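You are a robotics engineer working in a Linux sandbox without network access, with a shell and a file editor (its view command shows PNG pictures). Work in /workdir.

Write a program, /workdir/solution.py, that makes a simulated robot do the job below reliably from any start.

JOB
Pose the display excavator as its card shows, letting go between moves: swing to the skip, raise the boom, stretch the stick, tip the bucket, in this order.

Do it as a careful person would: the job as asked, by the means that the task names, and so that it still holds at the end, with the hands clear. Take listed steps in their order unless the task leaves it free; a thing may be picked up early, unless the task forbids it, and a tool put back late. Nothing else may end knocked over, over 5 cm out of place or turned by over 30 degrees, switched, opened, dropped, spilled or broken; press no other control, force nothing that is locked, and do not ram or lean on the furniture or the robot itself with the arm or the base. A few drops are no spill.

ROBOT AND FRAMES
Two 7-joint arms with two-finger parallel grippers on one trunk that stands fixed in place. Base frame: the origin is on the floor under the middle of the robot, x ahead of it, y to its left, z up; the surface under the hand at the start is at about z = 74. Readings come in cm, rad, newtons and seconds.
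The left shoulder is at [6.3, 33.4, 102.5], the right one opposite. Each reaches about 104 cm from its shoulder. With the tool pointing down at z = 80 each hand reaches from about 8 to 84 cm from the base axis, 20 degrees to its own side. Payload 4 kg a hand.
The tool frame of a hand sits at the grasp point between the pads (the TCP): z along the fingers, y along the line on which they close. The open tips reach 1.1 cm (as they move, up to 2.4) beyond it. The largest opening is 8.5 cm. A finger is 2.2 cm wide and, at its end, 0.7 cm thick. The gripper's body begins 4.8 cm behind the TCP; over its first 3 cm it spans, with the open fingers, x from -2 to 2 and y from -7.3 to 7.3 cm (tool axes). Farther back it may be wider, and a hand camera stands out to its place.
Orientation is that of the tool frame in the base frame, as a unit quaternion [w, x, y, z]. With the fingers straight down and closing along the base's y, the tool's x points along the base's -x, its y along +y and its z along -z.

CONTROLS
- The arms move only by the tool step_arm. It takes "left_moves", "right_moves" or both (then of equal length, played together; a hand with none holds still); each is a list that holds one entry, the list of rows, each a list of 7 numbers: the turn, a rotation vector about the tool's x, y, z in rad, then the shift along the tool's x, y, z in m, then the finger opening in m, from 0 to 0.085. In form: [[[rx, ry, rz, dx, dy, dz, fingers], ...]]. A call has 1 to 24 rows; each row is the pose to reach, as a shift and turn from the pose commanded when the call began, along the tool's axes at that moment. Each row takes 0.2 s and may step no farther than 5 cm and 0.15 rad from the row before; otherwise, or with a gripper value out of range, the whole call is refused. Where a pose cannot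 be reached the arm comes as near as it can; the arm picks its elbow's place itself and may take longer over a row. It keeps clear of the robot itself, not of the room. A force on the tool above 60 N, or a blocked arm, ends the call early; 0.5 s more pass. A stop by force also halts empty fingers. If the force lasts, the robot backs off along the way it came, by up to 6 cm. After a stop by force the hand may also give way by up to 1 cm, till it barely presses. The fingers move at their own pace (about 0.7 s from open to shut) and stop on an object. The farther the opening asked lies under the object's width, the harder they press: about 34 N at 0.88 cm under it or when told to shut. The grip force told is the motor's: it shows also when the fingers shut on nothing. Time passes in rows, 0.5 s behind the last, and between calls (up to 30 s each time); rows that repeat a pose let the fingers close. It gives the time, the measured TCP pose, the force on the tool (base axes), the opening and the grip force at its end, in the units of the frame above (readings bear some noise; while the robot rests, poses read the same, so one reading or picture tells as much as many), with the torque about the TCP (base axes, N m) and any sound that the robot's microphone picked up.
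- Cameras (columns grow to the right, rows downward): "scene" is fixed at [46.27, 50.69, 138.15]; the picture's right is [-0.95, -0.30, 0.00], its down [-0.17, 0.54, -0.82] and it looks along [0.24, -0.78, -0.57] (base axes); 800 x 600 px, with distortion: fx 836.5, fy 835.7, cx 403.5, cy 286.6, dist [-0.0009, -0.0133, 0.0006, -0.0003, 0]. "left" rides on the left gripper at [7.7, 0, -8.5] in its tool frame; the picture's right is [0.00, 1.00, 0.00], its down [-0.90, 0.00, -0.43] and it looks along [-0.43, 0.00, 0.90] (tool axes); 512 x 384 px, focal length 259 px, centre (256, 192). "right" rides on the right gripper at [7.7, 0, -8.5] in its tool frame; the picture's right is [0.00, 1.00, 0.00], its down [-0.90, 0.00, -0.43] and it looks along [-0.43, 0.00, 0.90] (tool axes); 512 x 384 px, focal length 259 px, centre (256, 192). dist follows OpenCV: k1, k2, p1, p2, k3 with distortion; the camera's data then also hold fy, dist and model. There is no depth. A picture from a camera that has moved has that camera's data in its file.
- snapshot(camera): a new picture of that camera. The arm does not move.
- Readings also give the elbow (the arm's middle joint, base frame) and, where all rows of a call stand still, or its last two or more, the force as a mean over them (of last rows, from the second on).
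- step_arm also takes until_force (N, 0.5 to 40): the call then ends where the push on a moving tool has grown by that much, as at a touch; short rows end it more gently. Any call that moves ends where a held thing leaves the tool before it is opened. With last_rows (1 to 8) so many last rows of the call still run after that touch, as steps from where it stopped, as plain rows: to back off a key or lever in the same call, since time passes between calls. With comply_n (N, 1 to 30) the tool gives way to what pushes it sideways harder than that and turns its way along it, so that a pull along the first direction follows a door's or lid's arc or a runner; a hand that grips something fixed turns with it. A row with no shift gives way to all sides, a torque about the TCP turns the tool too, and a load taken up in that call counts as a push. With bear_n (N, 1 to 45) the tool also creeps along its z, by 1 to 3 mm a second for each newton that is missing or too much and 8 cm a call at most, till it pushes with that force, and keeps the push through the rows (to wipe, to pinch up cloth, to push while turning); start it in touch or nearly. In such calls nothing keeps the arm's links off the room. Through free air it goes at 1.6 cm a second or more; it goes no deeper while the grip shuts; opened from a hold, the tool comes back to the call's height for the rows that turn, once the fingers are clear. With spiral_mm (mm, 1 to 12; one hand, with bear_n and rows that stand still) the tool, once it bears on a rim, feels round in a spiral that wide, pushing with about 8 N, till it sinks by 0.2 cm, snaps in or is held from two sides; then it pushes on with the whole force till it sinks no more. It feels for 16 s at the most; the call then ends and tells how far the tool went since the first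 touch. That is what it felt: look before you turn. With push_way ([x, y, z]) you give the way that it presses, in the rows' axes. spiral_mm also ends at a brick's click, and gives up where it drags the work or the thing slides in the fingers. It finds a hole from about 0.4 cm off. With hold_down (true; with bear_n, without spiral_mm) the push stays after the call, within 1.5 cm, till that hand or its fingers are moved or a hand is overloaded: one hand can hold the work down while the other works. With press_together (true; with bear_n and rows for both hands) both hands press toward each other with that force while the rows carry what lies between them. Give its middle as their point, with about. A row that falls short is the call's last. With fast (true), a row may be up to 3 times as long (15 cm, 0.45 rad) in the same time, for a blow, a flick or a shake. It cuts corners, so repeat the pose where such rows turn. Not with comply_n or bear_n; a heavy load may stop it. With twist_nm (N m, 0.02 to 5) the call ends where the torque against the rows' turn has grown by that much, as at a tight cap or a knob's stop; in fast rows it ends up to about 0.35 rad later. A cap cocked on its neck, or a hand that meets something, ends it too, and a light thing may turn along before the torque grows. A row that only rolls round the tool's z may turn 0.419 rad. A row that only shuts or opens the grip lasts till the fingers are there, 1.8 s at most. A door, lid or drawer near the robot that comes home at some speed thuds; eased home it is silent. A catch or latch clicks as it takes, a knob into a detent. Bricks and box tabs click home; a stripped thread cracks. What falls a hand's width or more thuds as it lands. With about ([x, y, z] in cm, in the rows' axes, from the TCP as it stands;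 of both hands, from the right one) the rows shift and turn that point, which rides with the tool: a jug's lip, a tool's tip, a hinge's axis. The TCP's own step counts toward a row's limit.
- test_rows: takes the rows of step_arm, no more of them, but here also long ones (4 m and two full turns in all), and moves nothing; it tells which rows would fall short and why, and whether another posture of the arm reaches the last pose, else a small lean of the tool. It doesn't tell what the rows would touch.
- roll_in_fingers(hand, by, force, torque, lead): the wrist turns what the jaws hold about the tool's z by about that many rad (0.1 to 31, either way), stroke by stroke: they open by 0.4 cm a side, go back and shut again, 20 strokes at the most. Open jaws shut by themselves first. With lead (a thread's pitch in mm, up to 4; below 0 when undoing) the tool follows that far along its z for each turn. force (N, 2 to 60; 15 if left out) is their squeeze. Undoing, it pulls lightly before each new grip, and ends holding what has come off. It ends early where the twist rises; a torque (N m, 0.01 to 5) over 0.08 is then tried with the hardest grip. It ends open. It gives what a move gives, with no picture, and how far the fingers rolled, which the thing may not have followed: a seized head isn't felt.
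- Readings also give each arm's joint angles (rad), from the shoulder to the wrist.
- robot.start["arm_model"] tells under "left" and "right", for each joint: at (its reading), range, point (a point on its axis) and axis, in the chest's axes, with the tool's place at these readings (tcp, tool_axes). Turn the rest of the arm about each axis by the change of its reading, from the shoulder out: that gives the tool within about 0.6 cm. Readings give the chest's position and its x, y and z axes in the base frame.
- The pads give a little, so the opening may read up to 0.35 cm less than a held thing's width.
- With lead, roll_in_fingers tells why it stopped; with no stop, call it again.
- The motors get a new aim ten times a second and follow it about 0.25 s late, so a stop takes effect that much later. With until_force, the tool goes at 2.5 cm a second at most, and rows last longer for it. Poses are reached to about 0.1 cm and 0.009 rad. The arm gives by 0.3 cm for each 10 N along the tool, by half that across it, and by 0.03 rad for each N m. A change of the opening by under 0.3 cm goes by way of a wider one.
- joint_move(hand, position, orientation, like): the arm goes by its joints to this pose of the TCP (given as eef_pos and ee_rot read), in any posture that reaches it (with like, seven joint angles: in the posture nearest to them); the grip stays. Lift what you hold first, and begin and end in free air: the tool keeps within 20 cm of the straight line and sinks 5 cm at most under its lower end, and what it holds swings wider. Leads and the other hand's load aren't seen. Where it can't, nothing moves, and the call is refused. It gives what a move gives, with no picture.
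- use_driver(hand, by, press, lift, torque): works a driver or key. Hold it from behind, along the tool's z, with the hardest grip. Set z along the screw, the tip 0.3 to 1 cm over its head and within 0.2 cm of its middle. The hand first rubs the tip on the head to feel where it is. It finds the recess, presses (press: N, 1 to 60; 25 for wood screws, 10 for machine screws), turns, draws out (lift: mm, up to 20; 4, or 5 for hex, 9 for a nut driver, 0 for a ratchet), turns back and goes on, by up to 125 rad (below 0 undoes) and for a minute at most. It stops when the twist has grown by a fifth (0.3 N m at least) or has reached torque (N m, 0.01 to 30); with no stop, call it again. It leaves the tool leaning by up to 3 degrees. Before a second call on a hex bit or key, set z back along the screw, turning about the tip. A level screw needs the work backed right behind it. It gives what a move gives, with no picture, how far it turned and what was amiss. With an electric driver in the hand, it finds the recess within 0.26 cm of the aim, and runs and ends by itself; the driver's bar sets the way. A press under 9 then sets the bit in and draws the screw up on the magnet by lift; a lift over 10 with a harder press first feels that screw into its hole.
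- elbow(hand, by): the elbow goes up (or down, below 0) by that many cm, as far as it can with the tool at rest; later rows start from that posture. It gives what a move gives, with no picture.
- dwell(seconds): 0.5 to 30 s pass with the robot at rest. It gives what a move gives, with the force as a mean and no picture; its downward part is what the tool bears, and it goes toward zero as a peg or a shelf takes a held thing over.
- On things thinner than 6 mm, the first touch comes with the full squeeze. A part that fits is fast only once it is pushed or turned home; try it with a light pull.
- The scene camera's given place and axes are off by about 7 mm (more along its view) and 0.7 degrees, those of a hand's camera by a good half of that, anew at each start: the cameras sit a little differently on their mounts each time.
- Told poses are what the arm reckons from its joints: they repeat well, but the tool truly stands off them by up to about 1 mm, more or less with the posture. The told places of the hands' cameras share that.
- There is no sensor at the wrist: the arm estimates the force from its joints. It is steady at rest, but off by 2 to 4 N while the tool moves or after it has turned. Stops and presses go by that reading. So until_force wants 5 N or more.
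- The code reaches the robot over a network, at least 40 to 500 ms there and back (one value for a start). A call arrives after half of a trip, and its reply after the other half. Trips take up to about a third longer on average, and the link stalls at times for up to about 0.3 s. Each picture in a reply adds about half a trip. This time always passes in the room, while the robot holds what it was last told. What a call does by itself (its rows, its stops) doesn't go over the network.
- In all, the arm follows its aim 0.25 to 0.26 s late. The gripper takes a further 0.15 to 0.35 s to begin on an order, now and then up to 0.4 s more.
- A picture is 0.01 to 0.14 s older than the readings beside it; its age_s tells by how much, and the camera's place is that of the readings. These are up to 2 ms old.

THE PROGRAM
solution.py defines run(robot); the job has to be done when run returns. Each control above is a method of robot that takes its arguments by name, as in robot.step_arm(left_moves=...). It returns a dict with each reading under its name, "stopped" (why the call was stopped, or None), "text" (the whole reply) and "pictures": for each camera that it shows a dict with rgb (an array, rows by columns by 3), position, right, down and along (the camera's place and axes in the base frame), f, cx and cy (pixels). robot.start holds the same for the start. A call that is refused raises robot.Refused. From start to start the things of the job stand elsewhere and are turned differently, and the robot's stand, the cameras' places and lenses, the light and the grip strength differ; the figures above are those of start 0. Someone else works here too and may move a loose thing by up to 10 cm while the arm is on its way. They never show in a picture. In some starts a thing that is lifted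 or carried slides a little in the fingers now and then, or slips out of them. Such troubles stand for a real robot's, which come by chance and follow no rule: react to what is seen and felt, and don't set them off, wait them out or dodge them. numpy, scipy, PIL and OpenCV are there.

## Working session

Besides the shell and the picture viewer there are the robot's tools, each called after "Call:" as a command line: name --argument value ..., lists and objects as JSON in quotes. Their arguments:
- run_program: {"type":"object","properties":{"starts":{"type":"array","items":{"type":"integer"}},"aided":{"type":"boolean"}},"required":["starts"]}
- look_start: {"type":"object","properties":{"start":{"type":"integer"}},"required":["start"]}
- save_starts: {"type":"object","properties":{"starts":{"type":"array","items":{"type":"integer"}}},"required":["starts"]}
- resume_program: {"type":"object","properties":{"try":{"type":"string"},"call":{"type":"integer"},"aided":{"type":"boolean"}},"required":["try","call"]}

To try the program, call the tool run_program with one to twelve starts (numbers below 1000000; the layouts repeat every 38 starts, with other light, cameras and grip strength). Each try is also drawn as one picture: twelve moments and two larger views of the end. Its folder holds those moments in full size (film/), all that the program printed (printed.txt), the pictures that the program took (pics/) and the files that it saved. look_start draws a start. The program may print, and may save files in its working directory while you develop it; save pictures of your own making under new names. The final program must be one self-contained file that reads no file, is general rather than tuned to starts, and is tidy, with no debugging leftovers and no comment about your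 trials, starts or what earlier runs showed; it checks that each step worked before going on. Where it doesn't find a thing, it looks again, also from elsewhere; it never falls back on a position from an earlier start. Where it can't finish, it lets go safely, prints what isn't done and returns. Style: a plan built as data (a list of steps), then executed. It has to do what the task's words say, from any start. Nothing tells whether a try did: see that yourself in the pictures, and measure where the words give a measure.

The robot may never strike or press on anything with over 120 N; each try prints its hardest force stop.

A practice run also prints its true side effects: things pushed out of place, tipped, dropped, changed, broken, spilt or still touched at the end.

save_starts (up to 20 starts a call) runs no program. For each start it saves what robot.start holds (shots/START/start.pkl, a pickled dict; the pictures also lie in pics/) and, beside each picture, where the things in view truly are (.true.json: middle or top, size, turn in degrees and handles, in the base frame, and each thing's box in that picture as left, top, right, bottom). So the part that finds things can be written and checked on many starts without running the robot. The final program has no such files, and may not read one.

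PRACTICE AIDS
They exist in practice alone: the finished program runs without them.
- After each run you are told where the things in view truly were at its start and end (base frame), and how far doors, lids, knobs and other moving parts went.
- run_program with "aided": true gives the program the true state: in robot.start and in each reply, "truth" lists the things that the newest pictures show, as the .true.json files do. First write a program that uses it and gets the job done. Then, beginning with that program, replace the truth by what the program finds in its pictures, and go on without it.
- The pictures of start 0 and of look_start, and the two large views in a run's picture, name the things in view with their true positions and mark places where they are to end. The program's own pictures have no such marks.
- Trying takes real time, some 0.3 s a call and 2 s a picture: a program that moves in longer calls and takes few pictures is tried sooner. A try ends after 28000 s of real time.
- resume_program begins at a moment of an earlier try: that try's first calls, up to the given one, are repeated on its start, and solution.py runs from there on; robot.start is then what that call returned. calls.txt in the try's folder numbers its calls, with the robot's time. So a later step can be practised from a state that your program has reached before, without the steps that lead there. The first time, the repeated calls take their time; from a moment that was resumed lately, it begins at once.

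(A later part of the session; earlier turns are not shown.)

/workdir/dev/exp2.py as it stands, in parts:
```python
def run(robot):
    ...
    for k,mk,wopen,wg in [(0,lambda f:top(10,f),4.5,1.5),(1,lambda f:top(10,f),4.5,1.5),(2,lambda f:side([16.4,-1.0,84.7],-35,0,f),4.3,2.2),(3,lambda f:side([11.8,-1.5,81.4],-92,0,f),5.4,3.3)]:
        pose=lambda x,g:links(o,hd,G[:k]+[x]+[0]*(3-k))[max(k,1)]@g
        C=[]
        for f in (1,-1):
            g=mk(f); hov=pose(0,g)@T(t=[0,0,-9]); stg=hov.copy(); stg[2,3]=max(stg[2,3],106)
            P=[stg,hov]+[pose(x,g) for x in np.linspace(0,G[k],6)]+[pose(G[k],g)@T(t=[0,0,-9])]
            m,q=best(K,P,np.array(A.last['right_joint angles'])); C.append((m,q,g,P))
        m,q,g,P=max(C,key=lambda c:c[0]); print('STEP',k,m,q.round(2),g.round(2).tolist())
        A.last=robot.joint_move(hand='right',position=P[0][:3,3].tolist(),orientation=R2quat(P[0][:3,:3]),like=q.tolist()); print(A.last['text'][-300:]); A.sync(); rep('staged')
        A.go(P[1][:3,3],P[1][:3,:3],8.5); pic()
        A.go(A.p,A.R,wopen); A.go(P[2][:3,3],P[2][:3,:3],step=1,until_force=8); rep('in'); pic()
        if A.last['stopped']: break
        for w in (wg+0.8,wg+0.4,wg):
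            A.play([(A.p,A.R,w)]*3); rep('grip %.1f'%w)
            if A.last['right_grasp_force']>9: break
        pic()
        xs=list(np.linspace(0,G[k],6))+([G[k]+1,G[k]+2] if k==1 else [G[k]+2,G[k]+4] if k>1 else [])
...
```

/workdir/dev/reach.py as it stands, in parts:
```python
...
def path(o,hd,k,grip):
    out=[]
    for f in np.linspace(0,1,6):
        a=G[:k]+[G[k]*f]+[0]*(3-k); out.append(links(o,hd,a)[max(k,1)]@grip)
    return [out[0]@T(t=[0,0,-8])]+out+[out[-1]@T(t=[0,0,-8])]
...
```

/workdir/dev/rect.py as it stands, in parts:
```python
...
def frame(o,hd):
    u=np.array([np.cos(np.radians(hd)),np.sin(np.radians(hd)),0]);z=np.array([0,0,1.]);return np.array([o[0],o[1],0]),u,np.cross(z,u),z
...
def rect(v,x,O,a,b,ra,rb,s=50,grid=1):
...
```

View /workdir/dev/s.png

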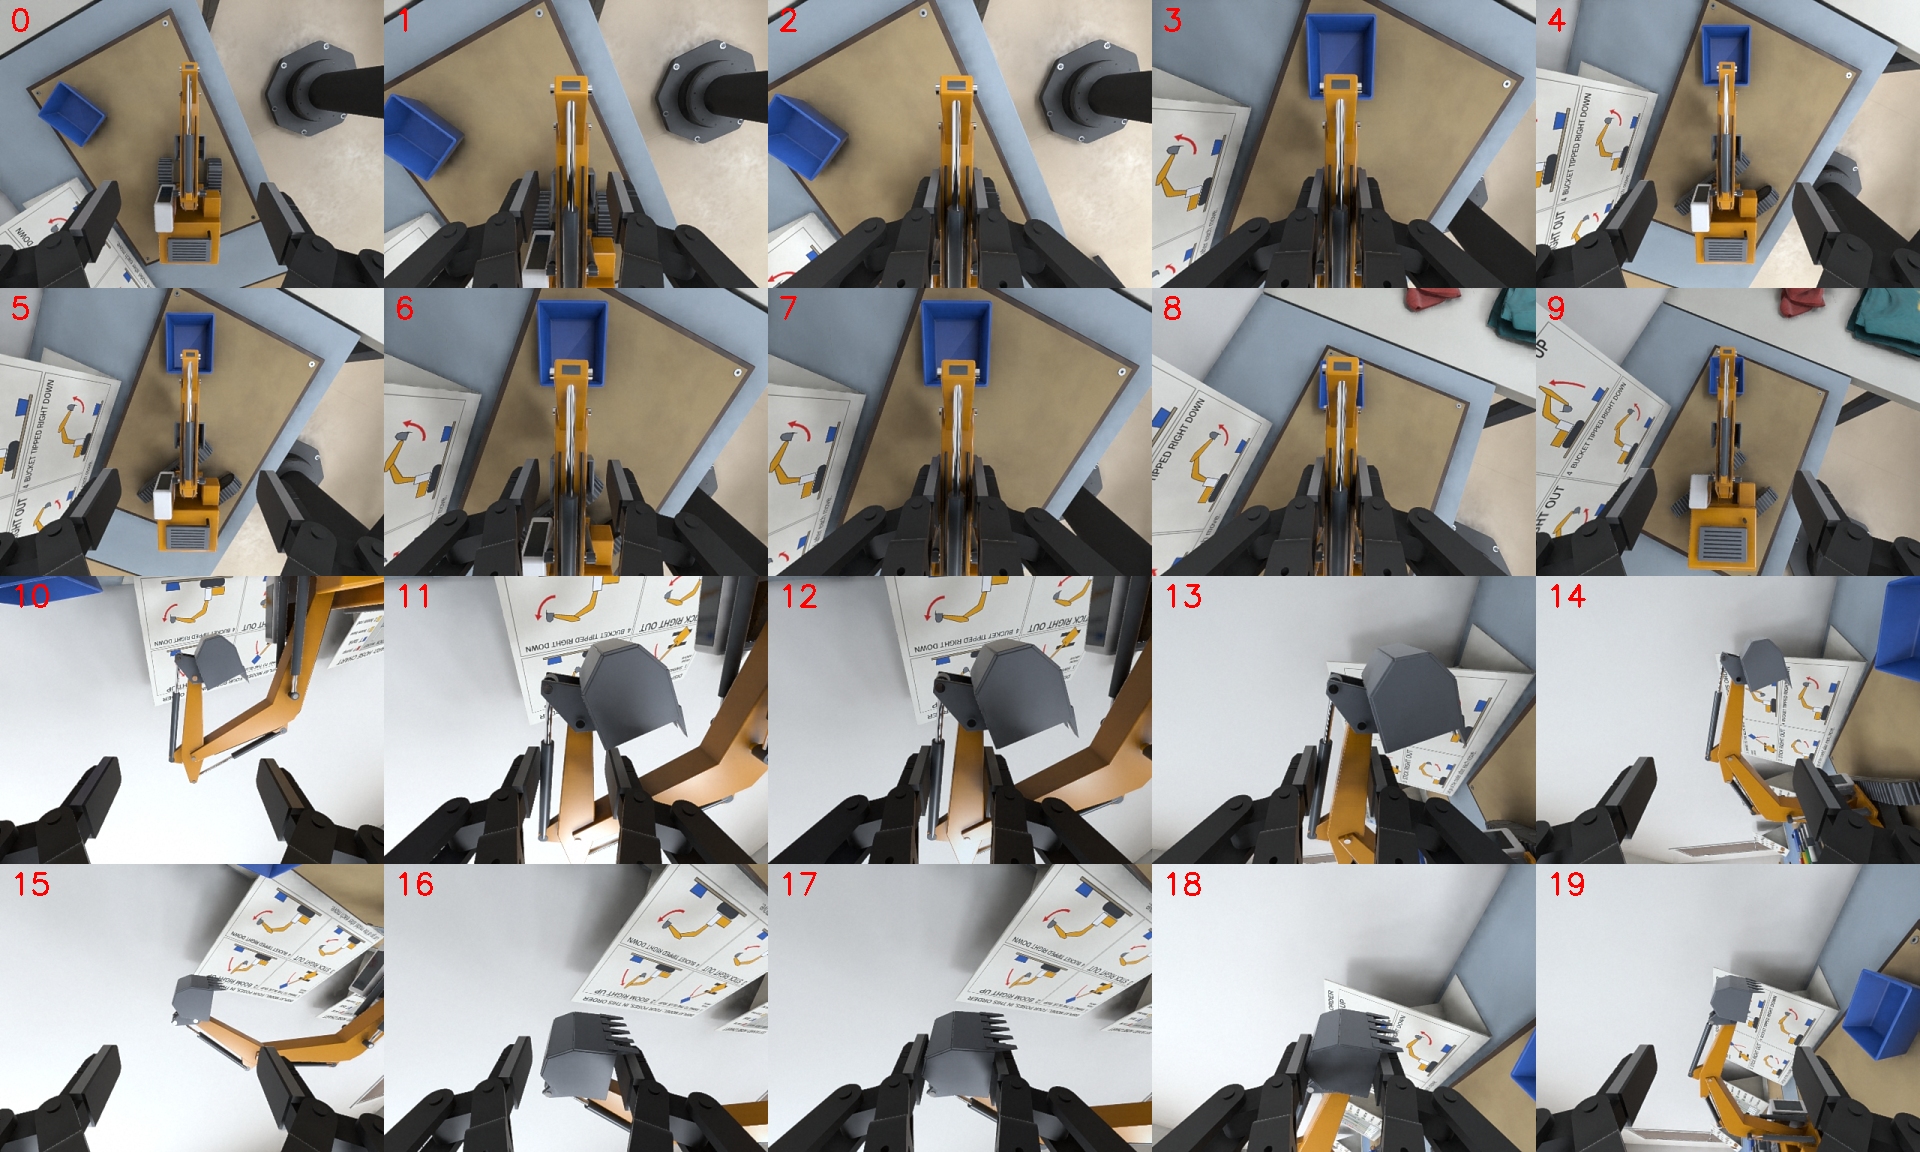

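View /workdir/runs/005_start0/film.png

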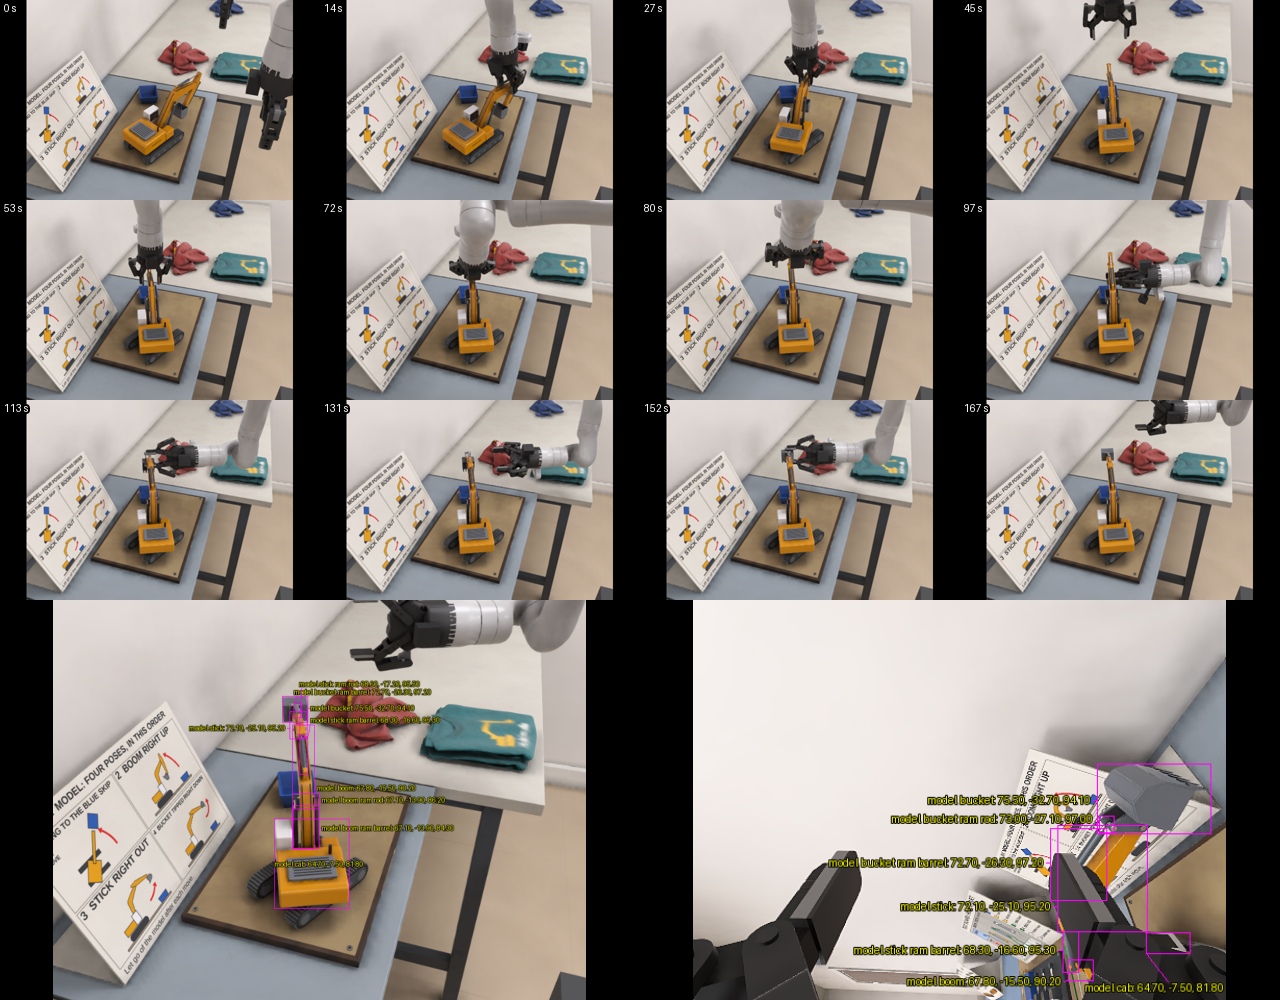

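```bash
cd /workdir; cat > dev/m2.py <<'E'
import sys; sys.path.insert(0,'dev')
from rect import *
V=pickle.load(open('runs/004_start0/views.pkl','rb')); W=pickle.load(open('runs/005_start0/views.pkl','rb')); x=np.load('dev/x0.npy')
O,u,v,z=frame([65.5,-10.2],-116)
a=rect(V[7],x,O-4.8*v,u,z,(-10,10),(74,88),45)
b=rect(V[7],x,O+2.2*v,u,z,(-10,10),(74,88),45)
O,u,v,z=frame([65.5,-10.2],-116+49)
c,s=np.cos(np.radians(26)),np.sin(np.radians(26))
u2=c*u+s*z; z2=-s*u+c*z; O2=O+1.8*u+81.5*z-1.8*u2-81.5*z2
d=rect(W[11],x,O2-2*v,u2,z2,(8,18),(78,85),90)
e=rect(W[10],x,O2-0.65*v,u2,z2,(5,25),(79,93),45)
cv2.imwrite('dev/s.png',np.vstack([np.hstack([a,b]),np.hstack([d,e])]))
O,u,v,z=frame([65.5,-10.2],-116+50)
cv2.imwrite('dev/s2.png',np.vstack([np.hstack([rect(w,x,O+h*z,u,v,(18,30),(-5,5),40) for w in (V[12],V[10],V[11],W[19])]) for h in (75.7,79,80)]))
E
python dev/m2.py
```

```text
(no output)
```

View /workdir/dev/s.png

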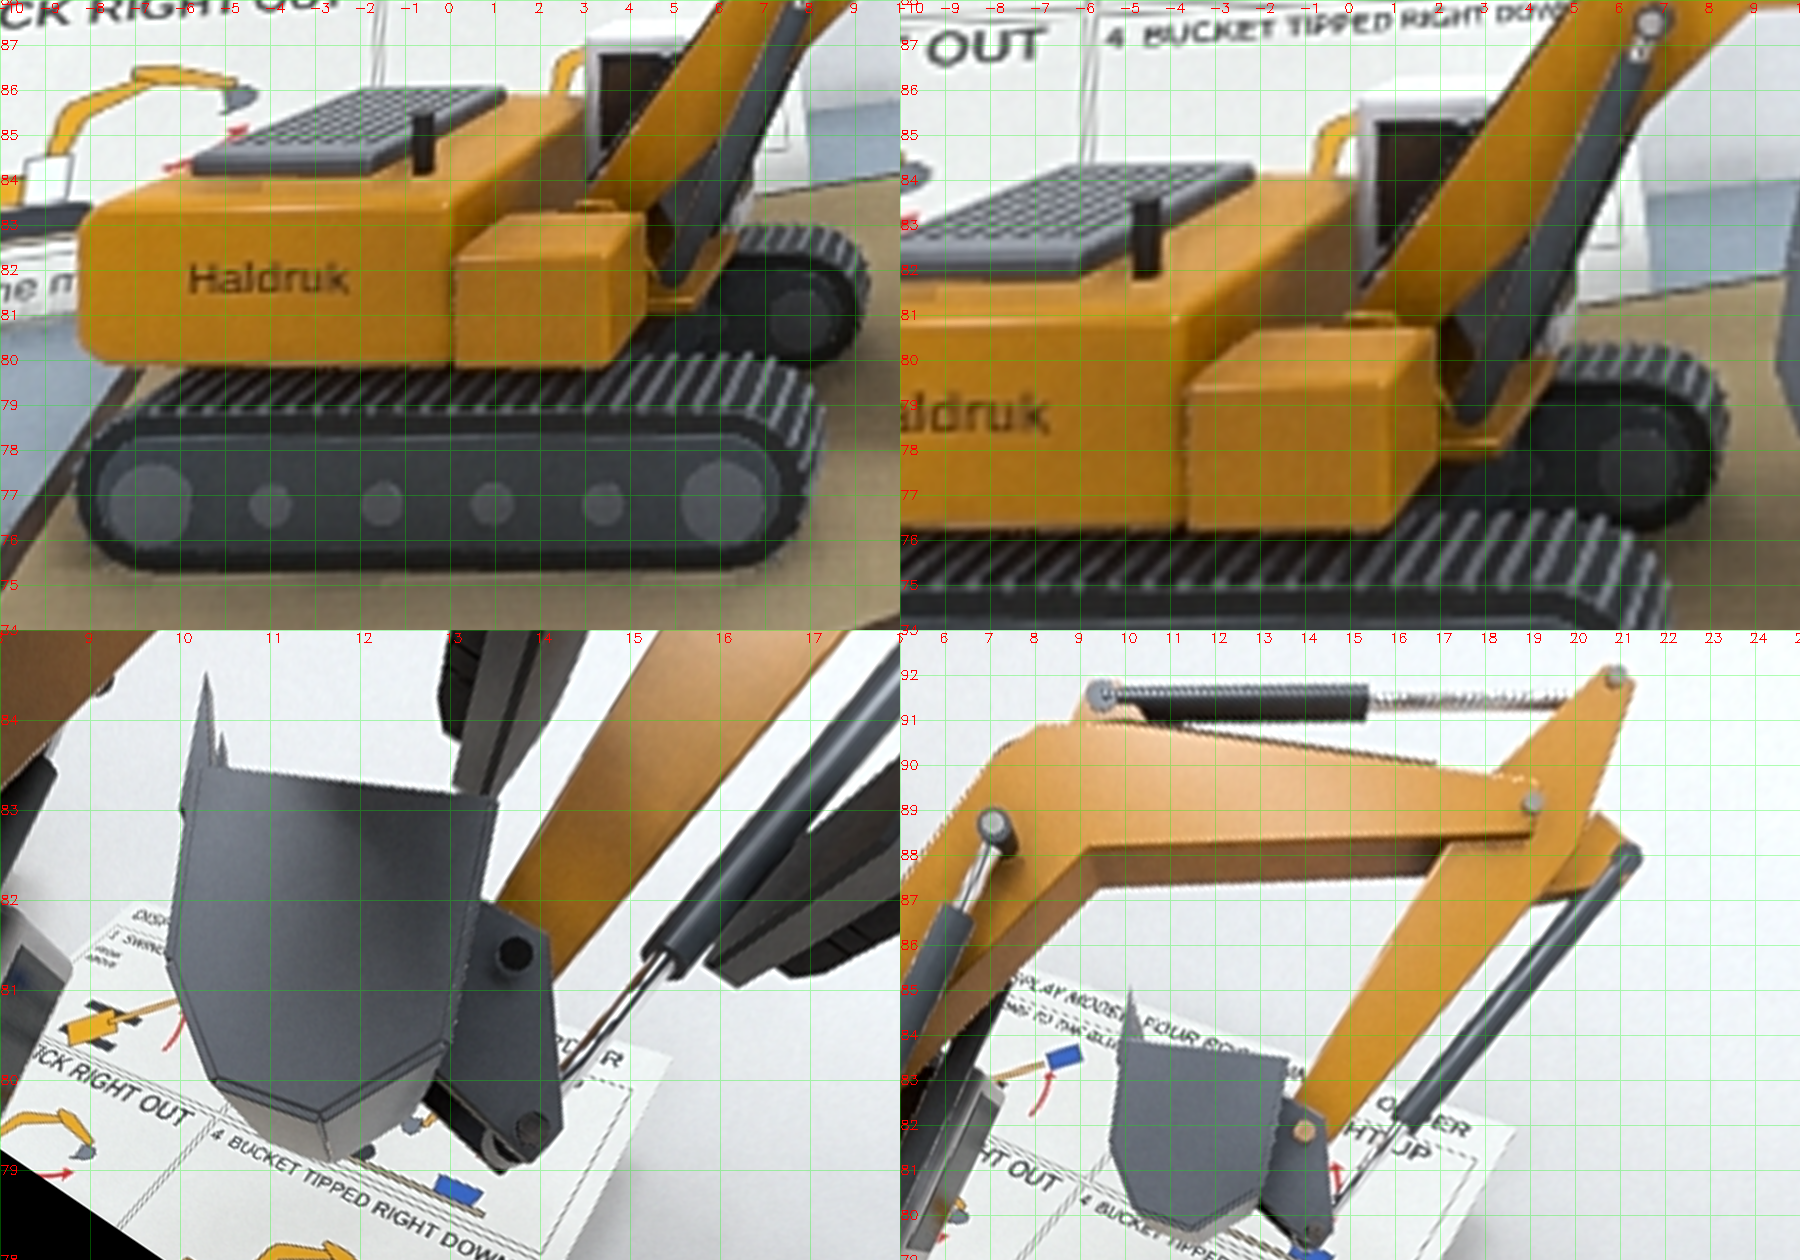

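View /workdir/dev/s2.png

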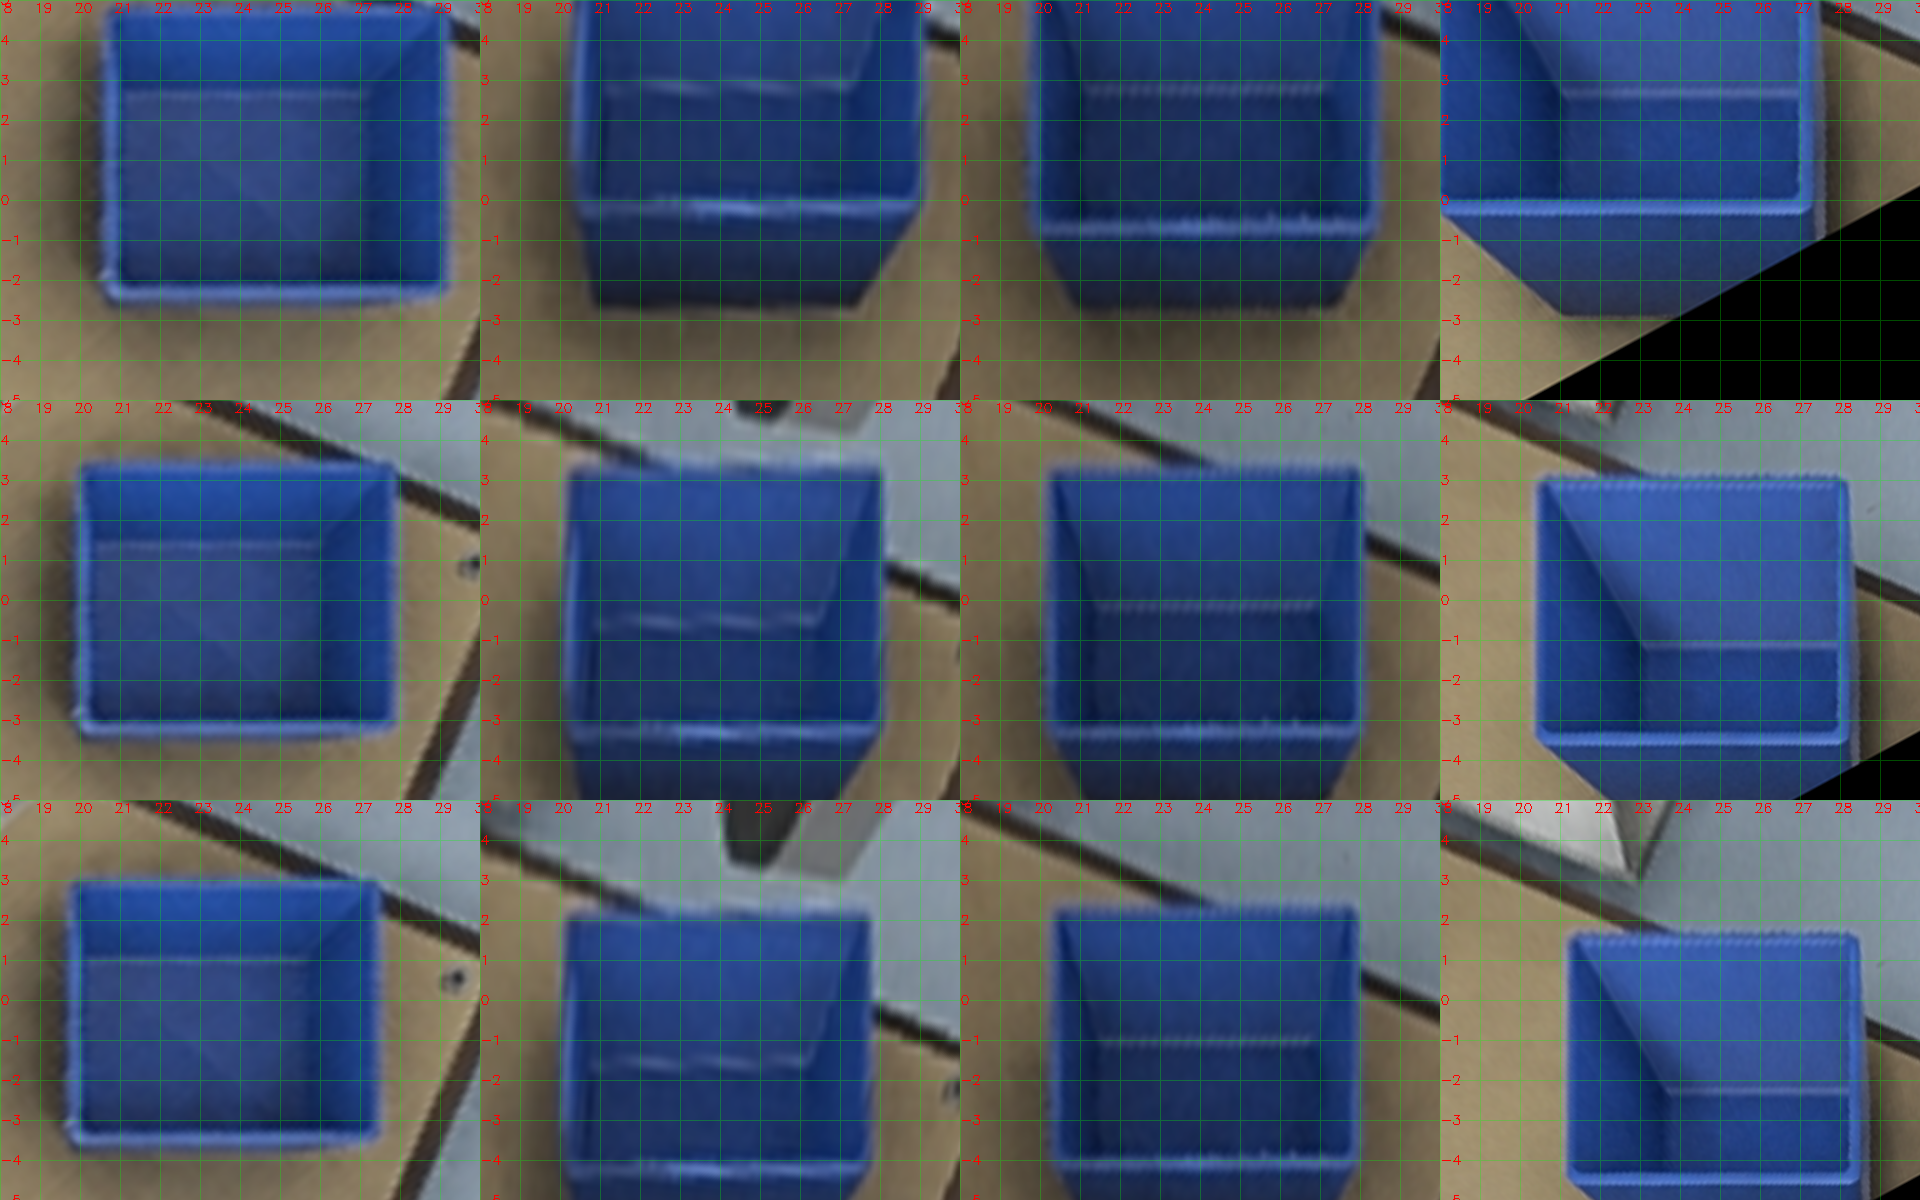

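```bash
cd /workdir; python - <<'E'
import pickle,numpy as np
for s in range(28):
    d=pickle.load(open(f'shots/{s}/start.pkl','rb'))['pictures']
    print(s,d['scene'].get('model'),d['scene'].get('dist'),d['scene']['rgb'].shape,d['left']['f'],d['right']['f'],d['left'].get('dist'),d['right']['cx'],d['right']['cy'],[d[c]['rgb'].reshape(-1,3).mean(0).round() for c in('scene','left','right')])
E
mkdir -p src; cat > src/a_head.py <<'E'
"""Pose the display excavator: swing to the skip, raise the boom, stretch the stick, tip the bucket.

A solid model of the display is fitted to camera pictures to find where it stands and how its
joints are set.  Each move is a light grip on one part, an arc about that part's hinge, a release
and a fresh look.  Lengths are in cm, the excavator's angles in degrees, the robot's in rad.
"""
from dataclasses import dataclass
from itertools import product

import cv2
import numpy as np
from scipy.optimize import least_squares
from scipy.spatial import ConvexHull
from scipy.spatial.transform import Rotation

TABLE_HEIGHT = 74.0
UP = np.array([0.0, 0.0, 1.0])


class Unfinished(Exception):
    """The job cannot go on."""


# ---------------------------------------------------------------- poses

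def unit(vector):
    return np.asarray(vector, float) / np.linalg.norm(vector)


def pose(axes=np.eye(3), origin=(0, 0, 0)):
    matrix = np.eye(4)
    matrix[:3, :3], matrix[:3, 3] = axes, origin
    return matrix


def shift(x, y, z):
    return pose(origin=(x, y, z))


def turn(axis, degrees, centre=(0, 0, 0)):
    axes = cv2.Rodrigues(np.radians(degrees) * np.asarray(axis, float))[0]
    return pose(axes, centre - axes @ centre)


def carry(frame, points):
    return points @ frame[:3, :3].T + frame[:3, 3]


def gap(a, b):
    """Distance and angle between two poses."""
    return (np.linalg.norm(a[:3, 3] - b[:3, 3]),
            Rotation.from_matrix(a[:3, :3].T @ b[:3, :3]).magnitude())


def between(a, b, stride=3.0, sweep=0.12):
    """Evenly spaced poses that lead straight from a to b."""
    distance, angle = gap(a, b)
    count = int(max(1, np.ceil(distance / stride), np.ceil(angle / sweep)))
    spin = Rotation.from_matrix(a[:3, :3].T @ b[:3, :3]).as_rotvec()
    return [pose(a[:3, :3] @ Rotation.from_rotvec(spin * t).as_matrix(),
                 a[:3, 3] + (b[:3, 3] - a[:3, 3]) * t)
            for t in np.arange(1, count + 1) / count]


E
cat > src/b_model.py <<'E'
# ---------------------------------------------------------------- the display's shape
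# Its frame lies on the table under the slewing ring: x along the tracks, y to their left, z up.
# Parts are drawn in the folded pose, from which the joint angles are counted.

HOUSE, BOOM, STICK, BUCKET, TRACKS, PLINTH, SKIP = range(7)
HINGES = {BOOM: (1.8, 0, 7.5), STICK: (19.0, 0, 15.0), BUCKET: (13.95, 0, 7.9)}
TRAVEL = {HOUSE: (-15, 75), BOOM: (0, 26), STICK: (0, 85), BUCKET: (0, 70)}
PLINTH_SKEW = 26.0

# For each paint, a mix of red, green and blue that is higher on it than beside it.
CONTRAST = {"orange": (1.0, 0, -1.6), "blue": (-1.2, 0, 1.0), "sand": (0.6, 0.6, 0),
            "dark": (-0.4, -0.4, -0.4), "white": (0, 0, 1.0), "grey": (-1.0, 0, 0)}
ALIKE = {"grey": ("dark", "blue"), "dark": ("grey", "blue")}


class Solid:
    """A convex part between two outlines with matching corners."""

    def __init__(self, link, paint, near, far):
        self.link, self.paint = link, paint
        near, far = np.array(near, float), np.array(far, float)
        self.corners = np.vstack([near, far])
        self.planes = np.unique(ConvexHull(self.corners).equations.round(5), axis=0)
        starts = np.vstack([near, far, near])
        ends = np.vstack([np.roll(near, 1, 0), np.roll(far, 1, 0), far])
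        counts = np.ceil(np.linalg.norm(ends - starts, axis=1) / 0.6).astype(int)
        self.edge_points = np.vstack([a + np.outer((np.arange(n) + 0.5) / n, b - a)
                                      for a, b, n in zip(starts, ends, counts)])
        self.edge_ways = np.repeat([unit(b - a) for a, b in zip(starts, ends)], counts, axis=0)

    def depth(self, eye, rays):
        """How far each ray goes before it meets the part; infinite where it misses."""
        outside = self.planes[:, :3] @ eye + self.planes[:, 3]
        slope = rays @ self.planes[:, :3].T
        reach = -outside / np.where(np.abs(slope) < 1e-9, 1e-9, slope)
        enter = np.where(slope <= -1e-9, reach, 0).max(1)
        leave = np.where(slope > -1e-9, reach, np.inf).min(1)
        return np.where(enter < leave, enter, np.inf)


def prism(link, paint, sides, outline):
    return Solid(link, paint, *[[(x, y, z) for x, z in outline] for y in sides])


def block(link, paint, xs, ys, zs):
    return prism(link, paint, ys, [(xs[0], zs[0]), (xs[1], zs[0]), (xs[1], zs[1]), (xs[0], zs[1])])


def rectangle(x, y, z):
    return [(-x, -y, z), (x, -y, z), (x, y, z), (-x, y, z)]


TRACK = [(-6.8, 1.7), (6.8, 1.7), (7.8, 2.7), (7.8, 3.9), (6.8, 4.95), (-6.8, 4.95),
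         (-7.8, 3.9), (-7.8, 2.7)]
SOLIDS = [
    block(PLINTH, "dark", (-11.25, 29.25), (-10.85, 16.1), (0, 1.55)),
    block(PLINTH, "sand", (-10.6, 28.6), (-10.15, 15.45), (1.55, 1.65)),
    Solid(SKIP, "blue", rectangle(3.25, 2.85, 1.65), rectangle(4.0, 3.4, 4.9)),
    prism(TRACKS, "dark", (-5.4, -2.9), TRACK),
    prism(TRACKS, "dark", (2.9, 5.4), TRACK),
    prism(HOUSE, "orange", (-4.8, 4.8),
          [(-7.7, 5.85), (0.05, 5.85), (0.05, 9.55), (-7.7, 9.55), (-8.2, 9.0), (-8.2, 6.4)]),
    block(HOUSE, "orange", (0.05, 3.55), (-4.8, -2.2), (5.85, 8.3)),
    block(HOUSE, "white", (0.2, 4.7), (2.3, 4.9), (5.85, 11.5)),
    block(HOUSE, "grey", (-7.3, -2.9), (-3.35, 3.35), (9.55, 10.0)),
    prism(BOOM, "orange", (-0.9, 0.9),
          [(1.4, 7.9), (2.3, 7.2), (9.1, 14.2), (9.6, 16.9), (8.0, 16.85), (7.1, 16.1)]),
    prism(BOOM, "orange", (-0.9, 0.9), [(9.1, 14.2), (19.2, 14.5), (19.2, 15.6), (9.6, 16.9)]),
    prism(STICK, "orange", (-0.65, 0.65),
          [(13.5, 8.3), (14.3, 7.7), (20.1, 14.7), (21.25, 17.9), (20.7, 18.35), (18.0, 15.6)]),
    prism(BUCKET, "grey", (-2.0, 2.0),
          [(10.1, 9.55), (9.85, 7.4), (10.35, 6.1), (11.55, 5.75), (13.05, 6.55), (13.45, 9.2)]),
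]


def link_frames(stand, joints, skip):
    """Frames of all links, from (x, y, z, heading), the joint angles and the skip's
    (bearing, distance, twist)."""
    tracks = shift(*stand[:3]) @ turn(UP, stand[3])
    frames = [tracks @ turn(UP, joints[HOUSE])]
    for link in (BOOM, STICK, BUCKET):
        frames.append(frames[-1] @ turn((0, -1, 0), joints[link], HINGES[link]))
    return np.array(frames + [tracks, tracks @ turn(UP, PLINTH_SKEW),
                              tracks @ turn(UP, skip[0]) @ shift(skip[1], 0, 0) @ turn(UP, skip[2])])


def inner_points(solid, count):
    """Points spread through a part."""
    shares = np.random.default_rng(0).dirichlet(np.full(len(solid.corners), 0.3), count)
    return shares @ solid.corners


E
cat > src/c_vision.py <<'E'
# ---------------------------------------------------------------- seeing

class View:
    """One picture with its camera."""

    def __init__(self, name, picture):
        self.name = name
        axes = np.array([picture["right"], picture["down"], picture["along"]]).T
        self.camera = pose(Rotation.from_matrix(axes).as_matrix(), picture["position"])
        self.focal = np.array([picture["f"], picture.get("fy", picture["f"])])
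        self.centre = np.array([picture["cx"], picture["cy"]]) - 0.5
        self.radial = np.array(picture.get("dist", (0, 0)))[:2]
        self.rgb = cv2.GaussianBlur(np.asarray(picture["rgb"], np.float32), (0, 0), 0.7)
        self.size = np.array(self.rgb.shape[1::-1])
        red, green, blue = np.moveaxis(self.rgb + 4, 2, 0)
        self.masks = {"orange": (blue < 0.36 * red) & (green > 0.45 * red) & (green < 0.85 * red),
                      "blue": (red < 0.6 * blue) & (green < 0.75 * blue)}

    def placed(self, mount):
        """The camera's pose, corrected for how it sits on its mount."""
        return self.camera @ pose(cv2.Rodrigues(np.array(mount[3:], float))[0], mount[:3])

    def project(self, points, mount=np.zeros(6)):
        camera = self.placed(mount)
        local = (points - camera[:3, 3]) @ camera[:3, :3]
        flat = local[..., :2] / np.maximum(local[..., 2:], 1e-3)
        spread = np.minimum((flat ** 2).sum(-1, keepdims=True), 1.0)
        flat = flat * (1 + spread * (self.radial[0] + spread * self.radial[1]))
        return flat * self.focal + self.centre

    def shows(self, pixels):
        """Whether pixels lie in the picture, clear of the hand's own open fingers."""
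        inside = ((pixels > 3) & (pixels < self.size - 4)).all(-1)
        if self.name == "scene":
            return inside
        flat = (pixels - self.centre) / self.focal
        return inside & ~((np.abs(flat[..., 0]) > 0.29) & (flat[..., 1] > 0.15))

    def painted(self, paint, points):
        """Whether the picture has that paint where the points fall."""
        pixels = self.project(points)
        cells = np.clip(pixels + 0.5, 0, self.size - 1).astype(int)
        return self.masks[paint][cells[..., 1], cells[..., 0]] & self.shows(pixels)

    def outline(self, frames, mount):
        """Visible points of the parts' outlines: link, point, pixel, inward normal, contrast."""
        owner = np.concatenate([np.full(len(s.edge_points), i) for i, s in enumerate(SOLIDS)])
        local = np.vstack([s.edge_points for s in SOLIDS])
        points = np.vstack([carry(frames[s.link], s.edge_points) for s in SOLIDS])
        ways = np.vstack([s.edge_ways @ frames[s.link][:3, :3].T for s in SOLIDS])
        pixels = self.project(points, mount)
        along = self.project(points + 0.1 * ways, mount) - pixels
        normals = along[:, ::-1] * (1, -1) / (np.linalg.norm(along, axis=1, keepdims=True) + 1e-9)
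        camera = self.placed(mount)
        beside = np.vstack([pixels + 1.2 * normals, pixels - 1.2 * normals])
        rays = np.c_[(beside - self.centre) / self.focal, np.ones(len(beside))] @ camera[:3, :3].T
        depths = np.array([s.depth(carry(np.linalg.inv(frames[s.link]), camera[:3, 3]),
                                   rays @ frames[s.link][:3, :3]) for s in SOLIDS])
        depths = depths.reshape(len(SOLIDS), 2, -1)
        first = np.where(np.isfinite(depths.min(0)), depths.argmin(0), -1)
        on_part = np.isfinite(depths[owner, :, np.arange(len(owner))]).T
        inner, outer = np.where(on_part[0], first, first[::-1])
        behind = np.where(on_part[0], *depths.min(0)[::-1])
        differs = np.array([[other not in (s.paint, *ALIKE.get(s.paint, ()))
                             for other in [t.paint for t in SOLIDS] + [None]] for s in SOLIDS])
        keep = ((on_part[0] != on_part[1]) & (inner == owner) & differs[owner, outer]
                & (behind > (points - camera[:3, 3]) @ camera[:3, 2] - 0.5) & self.shows(pixels))
        normals *= np.where(on_part[0], 1, -1)[:, None]
        links = np.array([s.link for s in SOLIDS])[owner]
        mixes = np.array([CONTRAST[s.paint] for s in SOLIDS])[owner]
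        return links[keep], local[keep], pixels[keep], normals[keep], mixes[keep]

    def find_edges(self, pixels, normals, mixes, span):
        """The offset along each normal to the likeliest edge, and whether there is one."""
        if not len(pixels):
            return np.zeros(0), np.zeros(0, bool)
        offsets = np.arange(-span - 1.0, span + 1.1, 0.5)
        grid = (pixels[:, None] + offsets[:, None] * normals[:, None]).astype(np.float32)
        colours = cv2.remap(self.rgb, grid, None, cv2.INTER_LINEAR, borderMode=cv2.BORDER_REPLICATE)
        level = np.einsum("nkc,nc->nk", colours, mixes)
        rise = (level[:, 2:] - level[:, :-2]) / self.rgb.mean()
        before, middle, after = rise[:, :-2], rise[:, 1:-1], rise[:, 2:]
        merit = np.where((middle >= before) & (middle > after) & (middle > 0.035), middle, 0)
        merit = merit * np.exp(-(offsets[2:-2] / span) ** 2)
        best = np.arange(len(pixels)), merit.argmax(1)
        bend = np.minimum(before[best] - 2 * middle[best] + after[best], -1e-6)
        fine = np.clip((before[best] - after[best]) / (2 * bend), -0.5, 0.5)
        return offsets[2:-2][best[1]] + 0.5 * fine, merit[best] > 0


class Display:
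    """What is known of the display: its stand, its joints, the skip and the cameras' mounts."""

    LEEWAY = {"stand": (3, 3, 2, 10), "joints": (10, 10, 10, 10), "skip": (10, 3, 10),
              "left": (0.3, 0.3, 0.3, 0.007, 0.007, 0.007),
              "right": (0.3, 0.3, 0.3, 0.007, 0.007, 0.007)}

    def __init__(self):
        self.state = {name: np.zeros(len(leeway)) for name, leeway in self.LEEWAY.items()}

    def frames(self, **changes):
        state = {**self.state, **changes}
        return link_frames(state["stand"], state["joints"], state["skip"])

    def locate(self, views):
        """Search the robot's surroundings for the folded excavator's orange silhouette."""
        body = np.vstack([inner_points(s, 25) for s in SOLIDS if s.paint == "orange"])
        bare = np.array([(x, side * y, z) for side in (-1, 1) for x, y, z in
                         [(x, 9, 6) for x in range(-10, 7, 2)] + [(x, 6, 15) for x in range(10, 25, 2)]]
                        + [(-12, y, 6) for y in range(-6, 7, 2)], float)

        def match(stands):
            c, s = np.cos(np.radians(stands[:, 2:])), np.sin(np.radians(stands[:, 2:]))
            scores = 0
            for (x, y, z), weight in ((body.T, 1.0), (bare.T, -1.0)):
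                points = np.stack(np.broadcast_arrays(stands[:, :1] + c * x - s * y,
                                                      stands[:, 1:2] + s * x + c * y,
                                                      TABLE_HEIGHT + z), -1)
                scores += weight * np.array([v.painted("orange", points).mean(1) for v in views])
            return scores

        grid = np.array(list(product(range(15, 106, 3), range(-96, 97, 3), range(0, 360, 12))), float)
        grid = grid[np.any([v.painted("orange", np.c_[grid[:, :2] + d, np.full(len(grid), TABLE_HEIGHT + 8)])
                            for v in views for d in product((-3, 0, 3), repeat=2)], 0)]
        if not len(grid):
            return False
        scores = np.concatenate([match(part).sum(0) for part in np.array_split(grid, 1 + len(grid) // 2000)])
        stands = grid[np.argsort(-scores)[:12]]
        for scale in (1.0, 1.0, 0.5, 0.25, 0.12):
            moves = np.array(list(product(range(-2, 3), repeat=3))) * (scale, scale, 4 * scale)
            stands = np.array([(s + moves)[match(s + moves).sum(0).argmax()] for s in stands])
        scores = match(stands)
        best = scores.sum(0).argmax()
        self.state["stand"] = np.array([*stands[best, :2], TABLE_HEIGHT, stands[best, 2]])
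        self.quality = scores[:, best]
        return scores[:, best].max() > 0.5

    def find_skip(self, views):
        """Search the slewing range for the blue skip."""
        points = inner_points(next(s for s in SOLIDS if s.link == SKIP), 150)
        places = np.array(list(product(np.arange(*TRAVEL[HOUSE], 1.5), np.arange(14, 34, 0.7), [0.0])))
        clouds = np.array([carry(self.frames(skip=place)[SKIP], points) for place in places])
        scores = np.array([view.painted("blue", clouds).mean(1) for view in views])
        total = scores.sum(0)
        self.state["skip"] = places[total >= 0.97 * total.max()].mean(0)
        return scores[:, total.argmax()].max() > 0.6

    def agreement(self, views, within=1.0, **changes):
        """For each link, how many of its outline points lie on an edge, and how many it has."""
        frames, hits, counts = self.frames(**changes), np.zeros(7), np.zeros(7)
        for view in views:
            links, _, pixels, normals, mixes = view.outline(frames, self.state[view.name])
            offsets, found = view.find_edges(pixels, normals, mixes, within + 2)
            hits += np.bincount(links, found & (np.abs(offsets) < within), 7)
            counts += np.bincount(links, minlength=7)
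        return hits, counts

    def scan_joints(self, views):
        """Set each joint in turn to the angle, of its whole travel, that the pictures bear out best."""
        for link, (low, high) in TRAVEL.items():
            trials = np.tile(self.state["joints"], (int((high - low) / 2.5) + 1, 1))
            trials[:, link] = np.linspace(low, high, len(trials))
            tallies = [self.agreement(views, 2.0, joints=trial) for trial in trials]
            self.state["joints"] = trials[np.argmax([hits[link] / (counts[link] + 5) for hits, counts in tallies])]

    def fit(self, views, names, spans):
        """Draw the model's outlines onto the pictures' edges by changing the named parts of the state."""
        leeway = np.concatenate([self.LEEWAY[name] for name in names])
        first = np.concatenate([self.state[name] for name in names])
        cuts = np.cumsum([len(self.LEEWAY[name]) for name in names])[:-1]

        def changed(x):
            return {**self.state, **dict(zip(names, np.split(first + x * leeway, cuts)))}

        def misses(x, matches, scale):
            state = changed(x)
            frames = self.frames(**state)
            errors = np.concatenate([
                ((view.project(np.einsum("nij,nj->ni", frames[links, :3, :3], local) + frames[links, :3, 3],
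                               state[view.name]) - targets) * normals).sum(1)
                for view, links, local, targets, normals in matches])
            softened = np.sign(errors) * scale * np.sqrt(np.log1p((errors / scale) ** 2))
            return np.r_[softened, x]

        x = np.zeros(len(first))
        for span in spans:
            matches = []
            for view in views:
                links, local, pixels, normals, mixes = view.outline(self.frames(), self.state[view.name])
                offsets, found = view.find_edges(pixels, normals, mixes, span)
                targets = pixels + offsets[:, None] * normals
                matches.append((view, links[found], local[found], targets[found], normals[found]))
            x = least_squares(misses, x, args=(matches, span / 4), max_nfev=8).x
            self.state = changed(x)


E
cat > dev/tv.py <<'E'
import pickle,json,time,sys,glob
for f in ('a_head','b_model','c_vision'): exec(open(f'src/{f}.py').read())
def truth(s):
    T={}
    for c in ('scene','left','right'):
        for t in json.load(open(f'shots/{s}/pics/000_{c}.true.json'))['things']: T[t['name']]=t
    a=T['model stick ram rod']['axis']; return np.array([*T['model cab']['pivot'][:2],round(np.degrees(np.arctan2(a[1],a[0]))+90)])
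def draw(D,v,s=3,**ch):
    im=cv2.resize(np.clip(v.rgb,0,255).astype(np.uint8)[...,::-1],None,fx=s,fy=s,interpolation=cv2.INTER_CUBIC)
    l,_,px,n,m=v.outline(D.frames(**ch),D.state[v.name]); o,f=v.find_edges(px,n,m,3)
    for p,oo,ff in zip(px,o,f): cv2.circle(im,tuple(np.round((p+.5)*s-.5).astype(int).tolist()),1 if s<3 else 2,(0,255,0) if ff and abs(oo)<1 else (0,0,255),-1)
    return im
E
cat > dev/t1.py <<'E'
exec(open('dev/tv.py').read())
for s in range(28):
    d=pickle.load(open(f'shots/{s}/start.pkl','rb'))['pictures']; t0=time.time()
    V=[View(n,p) for n,p in d.items()]; D=Display(); ok=D.locate(V); sk=D.find_skip(V)
    e=D.state['stand'][[0,1,3]]-truth(s); e[2]=(e[2]+180)%360-180
    print(s,ok,e.round(1),D.quality.round(2),sk,D.state['skip'].round(1),round(time.time()-t0,1))
E
python dev/t1.py
```

```text
0 radial [-0.0009 -0.0133  0.0006 -0.0003  0.    ] (600, 800, 3) 258.9 258.9 None 256.0 192.0 [array([158., 150., 144.]), array([138., 122., 106.]), array([138., 137., 131.])]
1 radial [-0.0009 -0.0133  0.0006 -0.0003  0.    ] (600, 800, 3) 258.9 258.9 None 256.0 192.0 [array([150., 135., 119.]), array([145., 140., 123.]), array([137., 127., 111.])]
2 radial [-0.0009 -0.0133  0.0006 -0.0003  0.    ] (600, 800, 3) 258.9 258.9 None 256.0 192.0 [array([112., 110., 106.]), array([117., 112., 106.]), array([126., 121., 114.])]
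3 radial [-0.0009 -0.0133  0.0006 -0.0003  0.    ] (600, 800, 3) 258.9 258.9 None 256.0 192.0 [array([114., 111., 104.]), array([98., 91., 80.]), array([133., 128., 120.])]
4 radial [-0.0009 -0.0133  0.0006 -0.0003  0.    ] (600, 800, 3) 258.9 258.9 None 256.0 192.0 [array([117., 105.,  92.]), array([131., 116.,  98.]), array([141., 124., 108.])]
5 radial [-0.0009 -0.0133  0.0006 -0.0003  0.    ] (600, 800, 3) 258.9 258.9 None 256.0 192.0 [array([128., 121., 113.]), array([142., 125., 107.]), array([127., 122., 112.])]
6 radial [-0.0009 -0.0133  0.0006 -0.0003  0.    ] (600, 800, 3) 258.9 258.9 None 256.0 192.0 [array([112., 101.,  93.]), array([114., 101.,  85.]), array([134., 121., 108.])]
7 radial [-0.0009 -0.0133  0.0006 -0.0003  0.    ] (600, 800, 3) 258.9 258.9 None 256.0 192.0 [array([145., 140., 130.]), array([128., 116., 100.]), array([122., 117., 107.])]
8 radial [-0.0009 -0.0133  0.0006 -0.0003  0.    ] (600, 800, 3) 258.9 258.9 None 256.0 192.0 [array([136., 130., 120.]), array([118., 107.,  92.]), array([142., 136., 122.])]
9 radial [-0.0009 -0.0133  0.0006 -0.0003  0.    ] (600, 800, 3) 258.9 258.9 None 256.0 192.0 [array([131., 124., 115.]), array([114., 105.,  92.]), array([127., 113.,  96.])]
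10 radial [-0.0009 -0.0133  0.0006 -0.0003  0.    ] (600, 800, 3) 258.9 258.9 None 256.0 192.0 [array([98., 92., 84.]), array([119., 108.,  94.]), array([121., 111.,  98.])]
11 radial [-0.0009 -0.0133  0.0006 -0.0003  0.    ] (600, 800, 3) 258.9 258.9 None 256.0 192.0 [array([172., 164., 149.]), array([137., 122., 105.]), array([159., 151., 135.])]
12 radial [-0.0009 -0.0133  0.0006 -0.0003  0.    ] (600, 800, 3) 258.9 258.9 None 256.0 192.0 [array([132., 126., 116.]), array([134., 124., 109.]), array([122., 112., 102.])]
13 radial [-0.0009 -0.0133  0.0006 -0.0003  0.    ] (600, 800, 3) 258.9 258.9 None 256.0 192.0 [array([125., 122., 122.]), array([114., 105.,  95.]), array([117., 111., 105.])]
14 radial [-0.0009 -0.0133  0.0006 -0.0003  0.    ] (600, 800, 3) 258.9 258.9 None 256.0 192.0 [array([161., 162., 151.]), array([142., 136., 123.]), array([155., 156., 150.])]
15 radial [-0.0009 -0.0133  0.0006 -0.0003  0.    ] (600, 800, 3) 258.9 258.9 None 256.0 192.0 [array([133., 128., 119.]), array([127., 122., 111.]), array([123., 117., 109.])]
16 radial [-0.0009 -0.0133  0.0006 -0.0003  0.    ] (600, 800, 3) 258.9 258.9 None 256.0 192.0 [array([152., 148., 135.]), array([120., 108.,  90.]), array([119., 115., 104.])]
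17 radial [-0.0009 -0.0133  0.0006 -0.0003  0.    ] (600, 800, 3) 258.9 258.9 None 256.0 192.0 [array([166., 148., 128.]), array([135., 114.,  92.]), array([133., 126., 115.])]
18 radial [-0.0009 -0.0133  0.0006 -0.0003  0.    ] (600, 800, 3) 258.9 258.9 None 256.0 192.0 [array([146., 142., 133.]), array([154., 140., 122.]), array([144., 131., 116.])]
19 radial [-0.0009 -0.0133  0.0006 -0.0003  0.    ] (600, 800, 3) 258.9 258.9 None 256.0 192.0 [array([142., 130., 116.]), array([131., 118., 101.]), array([121., 118., 106.])]
20 radial [-0.0009 -0.0133  0.0006 -0.0003  0.    ] (600, 800, 3) 258.9 258.9 None 256.0 192.0 [array([140., 141., 136.]), array([117., 105.,  88.]), array([136., 137., 132.])]
21 radial [-0.0009 -0.0133  0.0006 -0.0003  0.    ] (600, 800, 3) 258.9 258.9 None 256.0 192.0 [array([151., 148., 134.]), array([117., 108.,  90.]), array([130., 126., 112.])]
22 radial [-0.0009 -0.0133  0.0006 -0.0003  0.    ] (600, 800, 3) 258.9 258.9 None 256.0 192.0 [array([125., 121., 111.]), array([137., 129., 115.]), array([125., 116., 104.])]
23 radial [-0.0009 -0.0133  0.0006 -0.0003  0.    ] (600, 800, 3) 258.9 258.9 None 256.0 192.0 [array([135., 125., 117.]), array([129., 117., 104.]), array([137., 123., 110.])]
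24 radial [-0.0009 -0.0133  0.0006 -0.0003  0.    ] (600, 800, 3) 258.9 258.9 None 256.0 192.0 [array([153., 139., 126.]), array([147., 131., 112.]), array([137., 127., 102.])]
25 radial [-0.0009 -0.0133  0.0006 -0.0003  0.    ] (600, 800, 3) 258.9 258.9 None 256.0 192.0 [array([127., 121., 113.]), array([107.,  99.,  89.]), array([118., 111., 103.])]
26 radial [-0.0009 -0.0133  0.0006 -0.0003  0.    ] (600, 800, 3) 258.9 258.9 None 256.0 192.0 [array([165., 153., 143.]), array([122., 108.,  91.]), array([109., 100.,  86.])]
27 radial [-0.0009 -0.0133  0.0006 -0.0003  0.    ] (600, 800, 3) 258.9 258.9 None 256.0 192.0 [array([148., 144., 134.]), array([133., 121., 105.]), array([128., 118., 105.])]
0 True [ 1.9  2.  -2. ] [0.93 0.5  0.21] True [49.5 25.5  0. ] 1.5
1 True [ 0.9 -3.4  1. ] [0.85 0.   0.02] True [52.5 23.1  0. ] 1.4
2 True [-1.  -1.9 -0.5] [0.82 0.78 0.68] True [54.  22.9  0. ] 1.5Traceback (most recent call last):
  File "/workdir/dev/t1.py", line 5, in <module>
    e=D.state['stand'][[0,1,3]]-truth(s); e[2]=(e[2]+180)%360-180
                                ~~~~~^^^
  File "<string>", line 7, in truth
KeyError: 'model stick ram rod'
```

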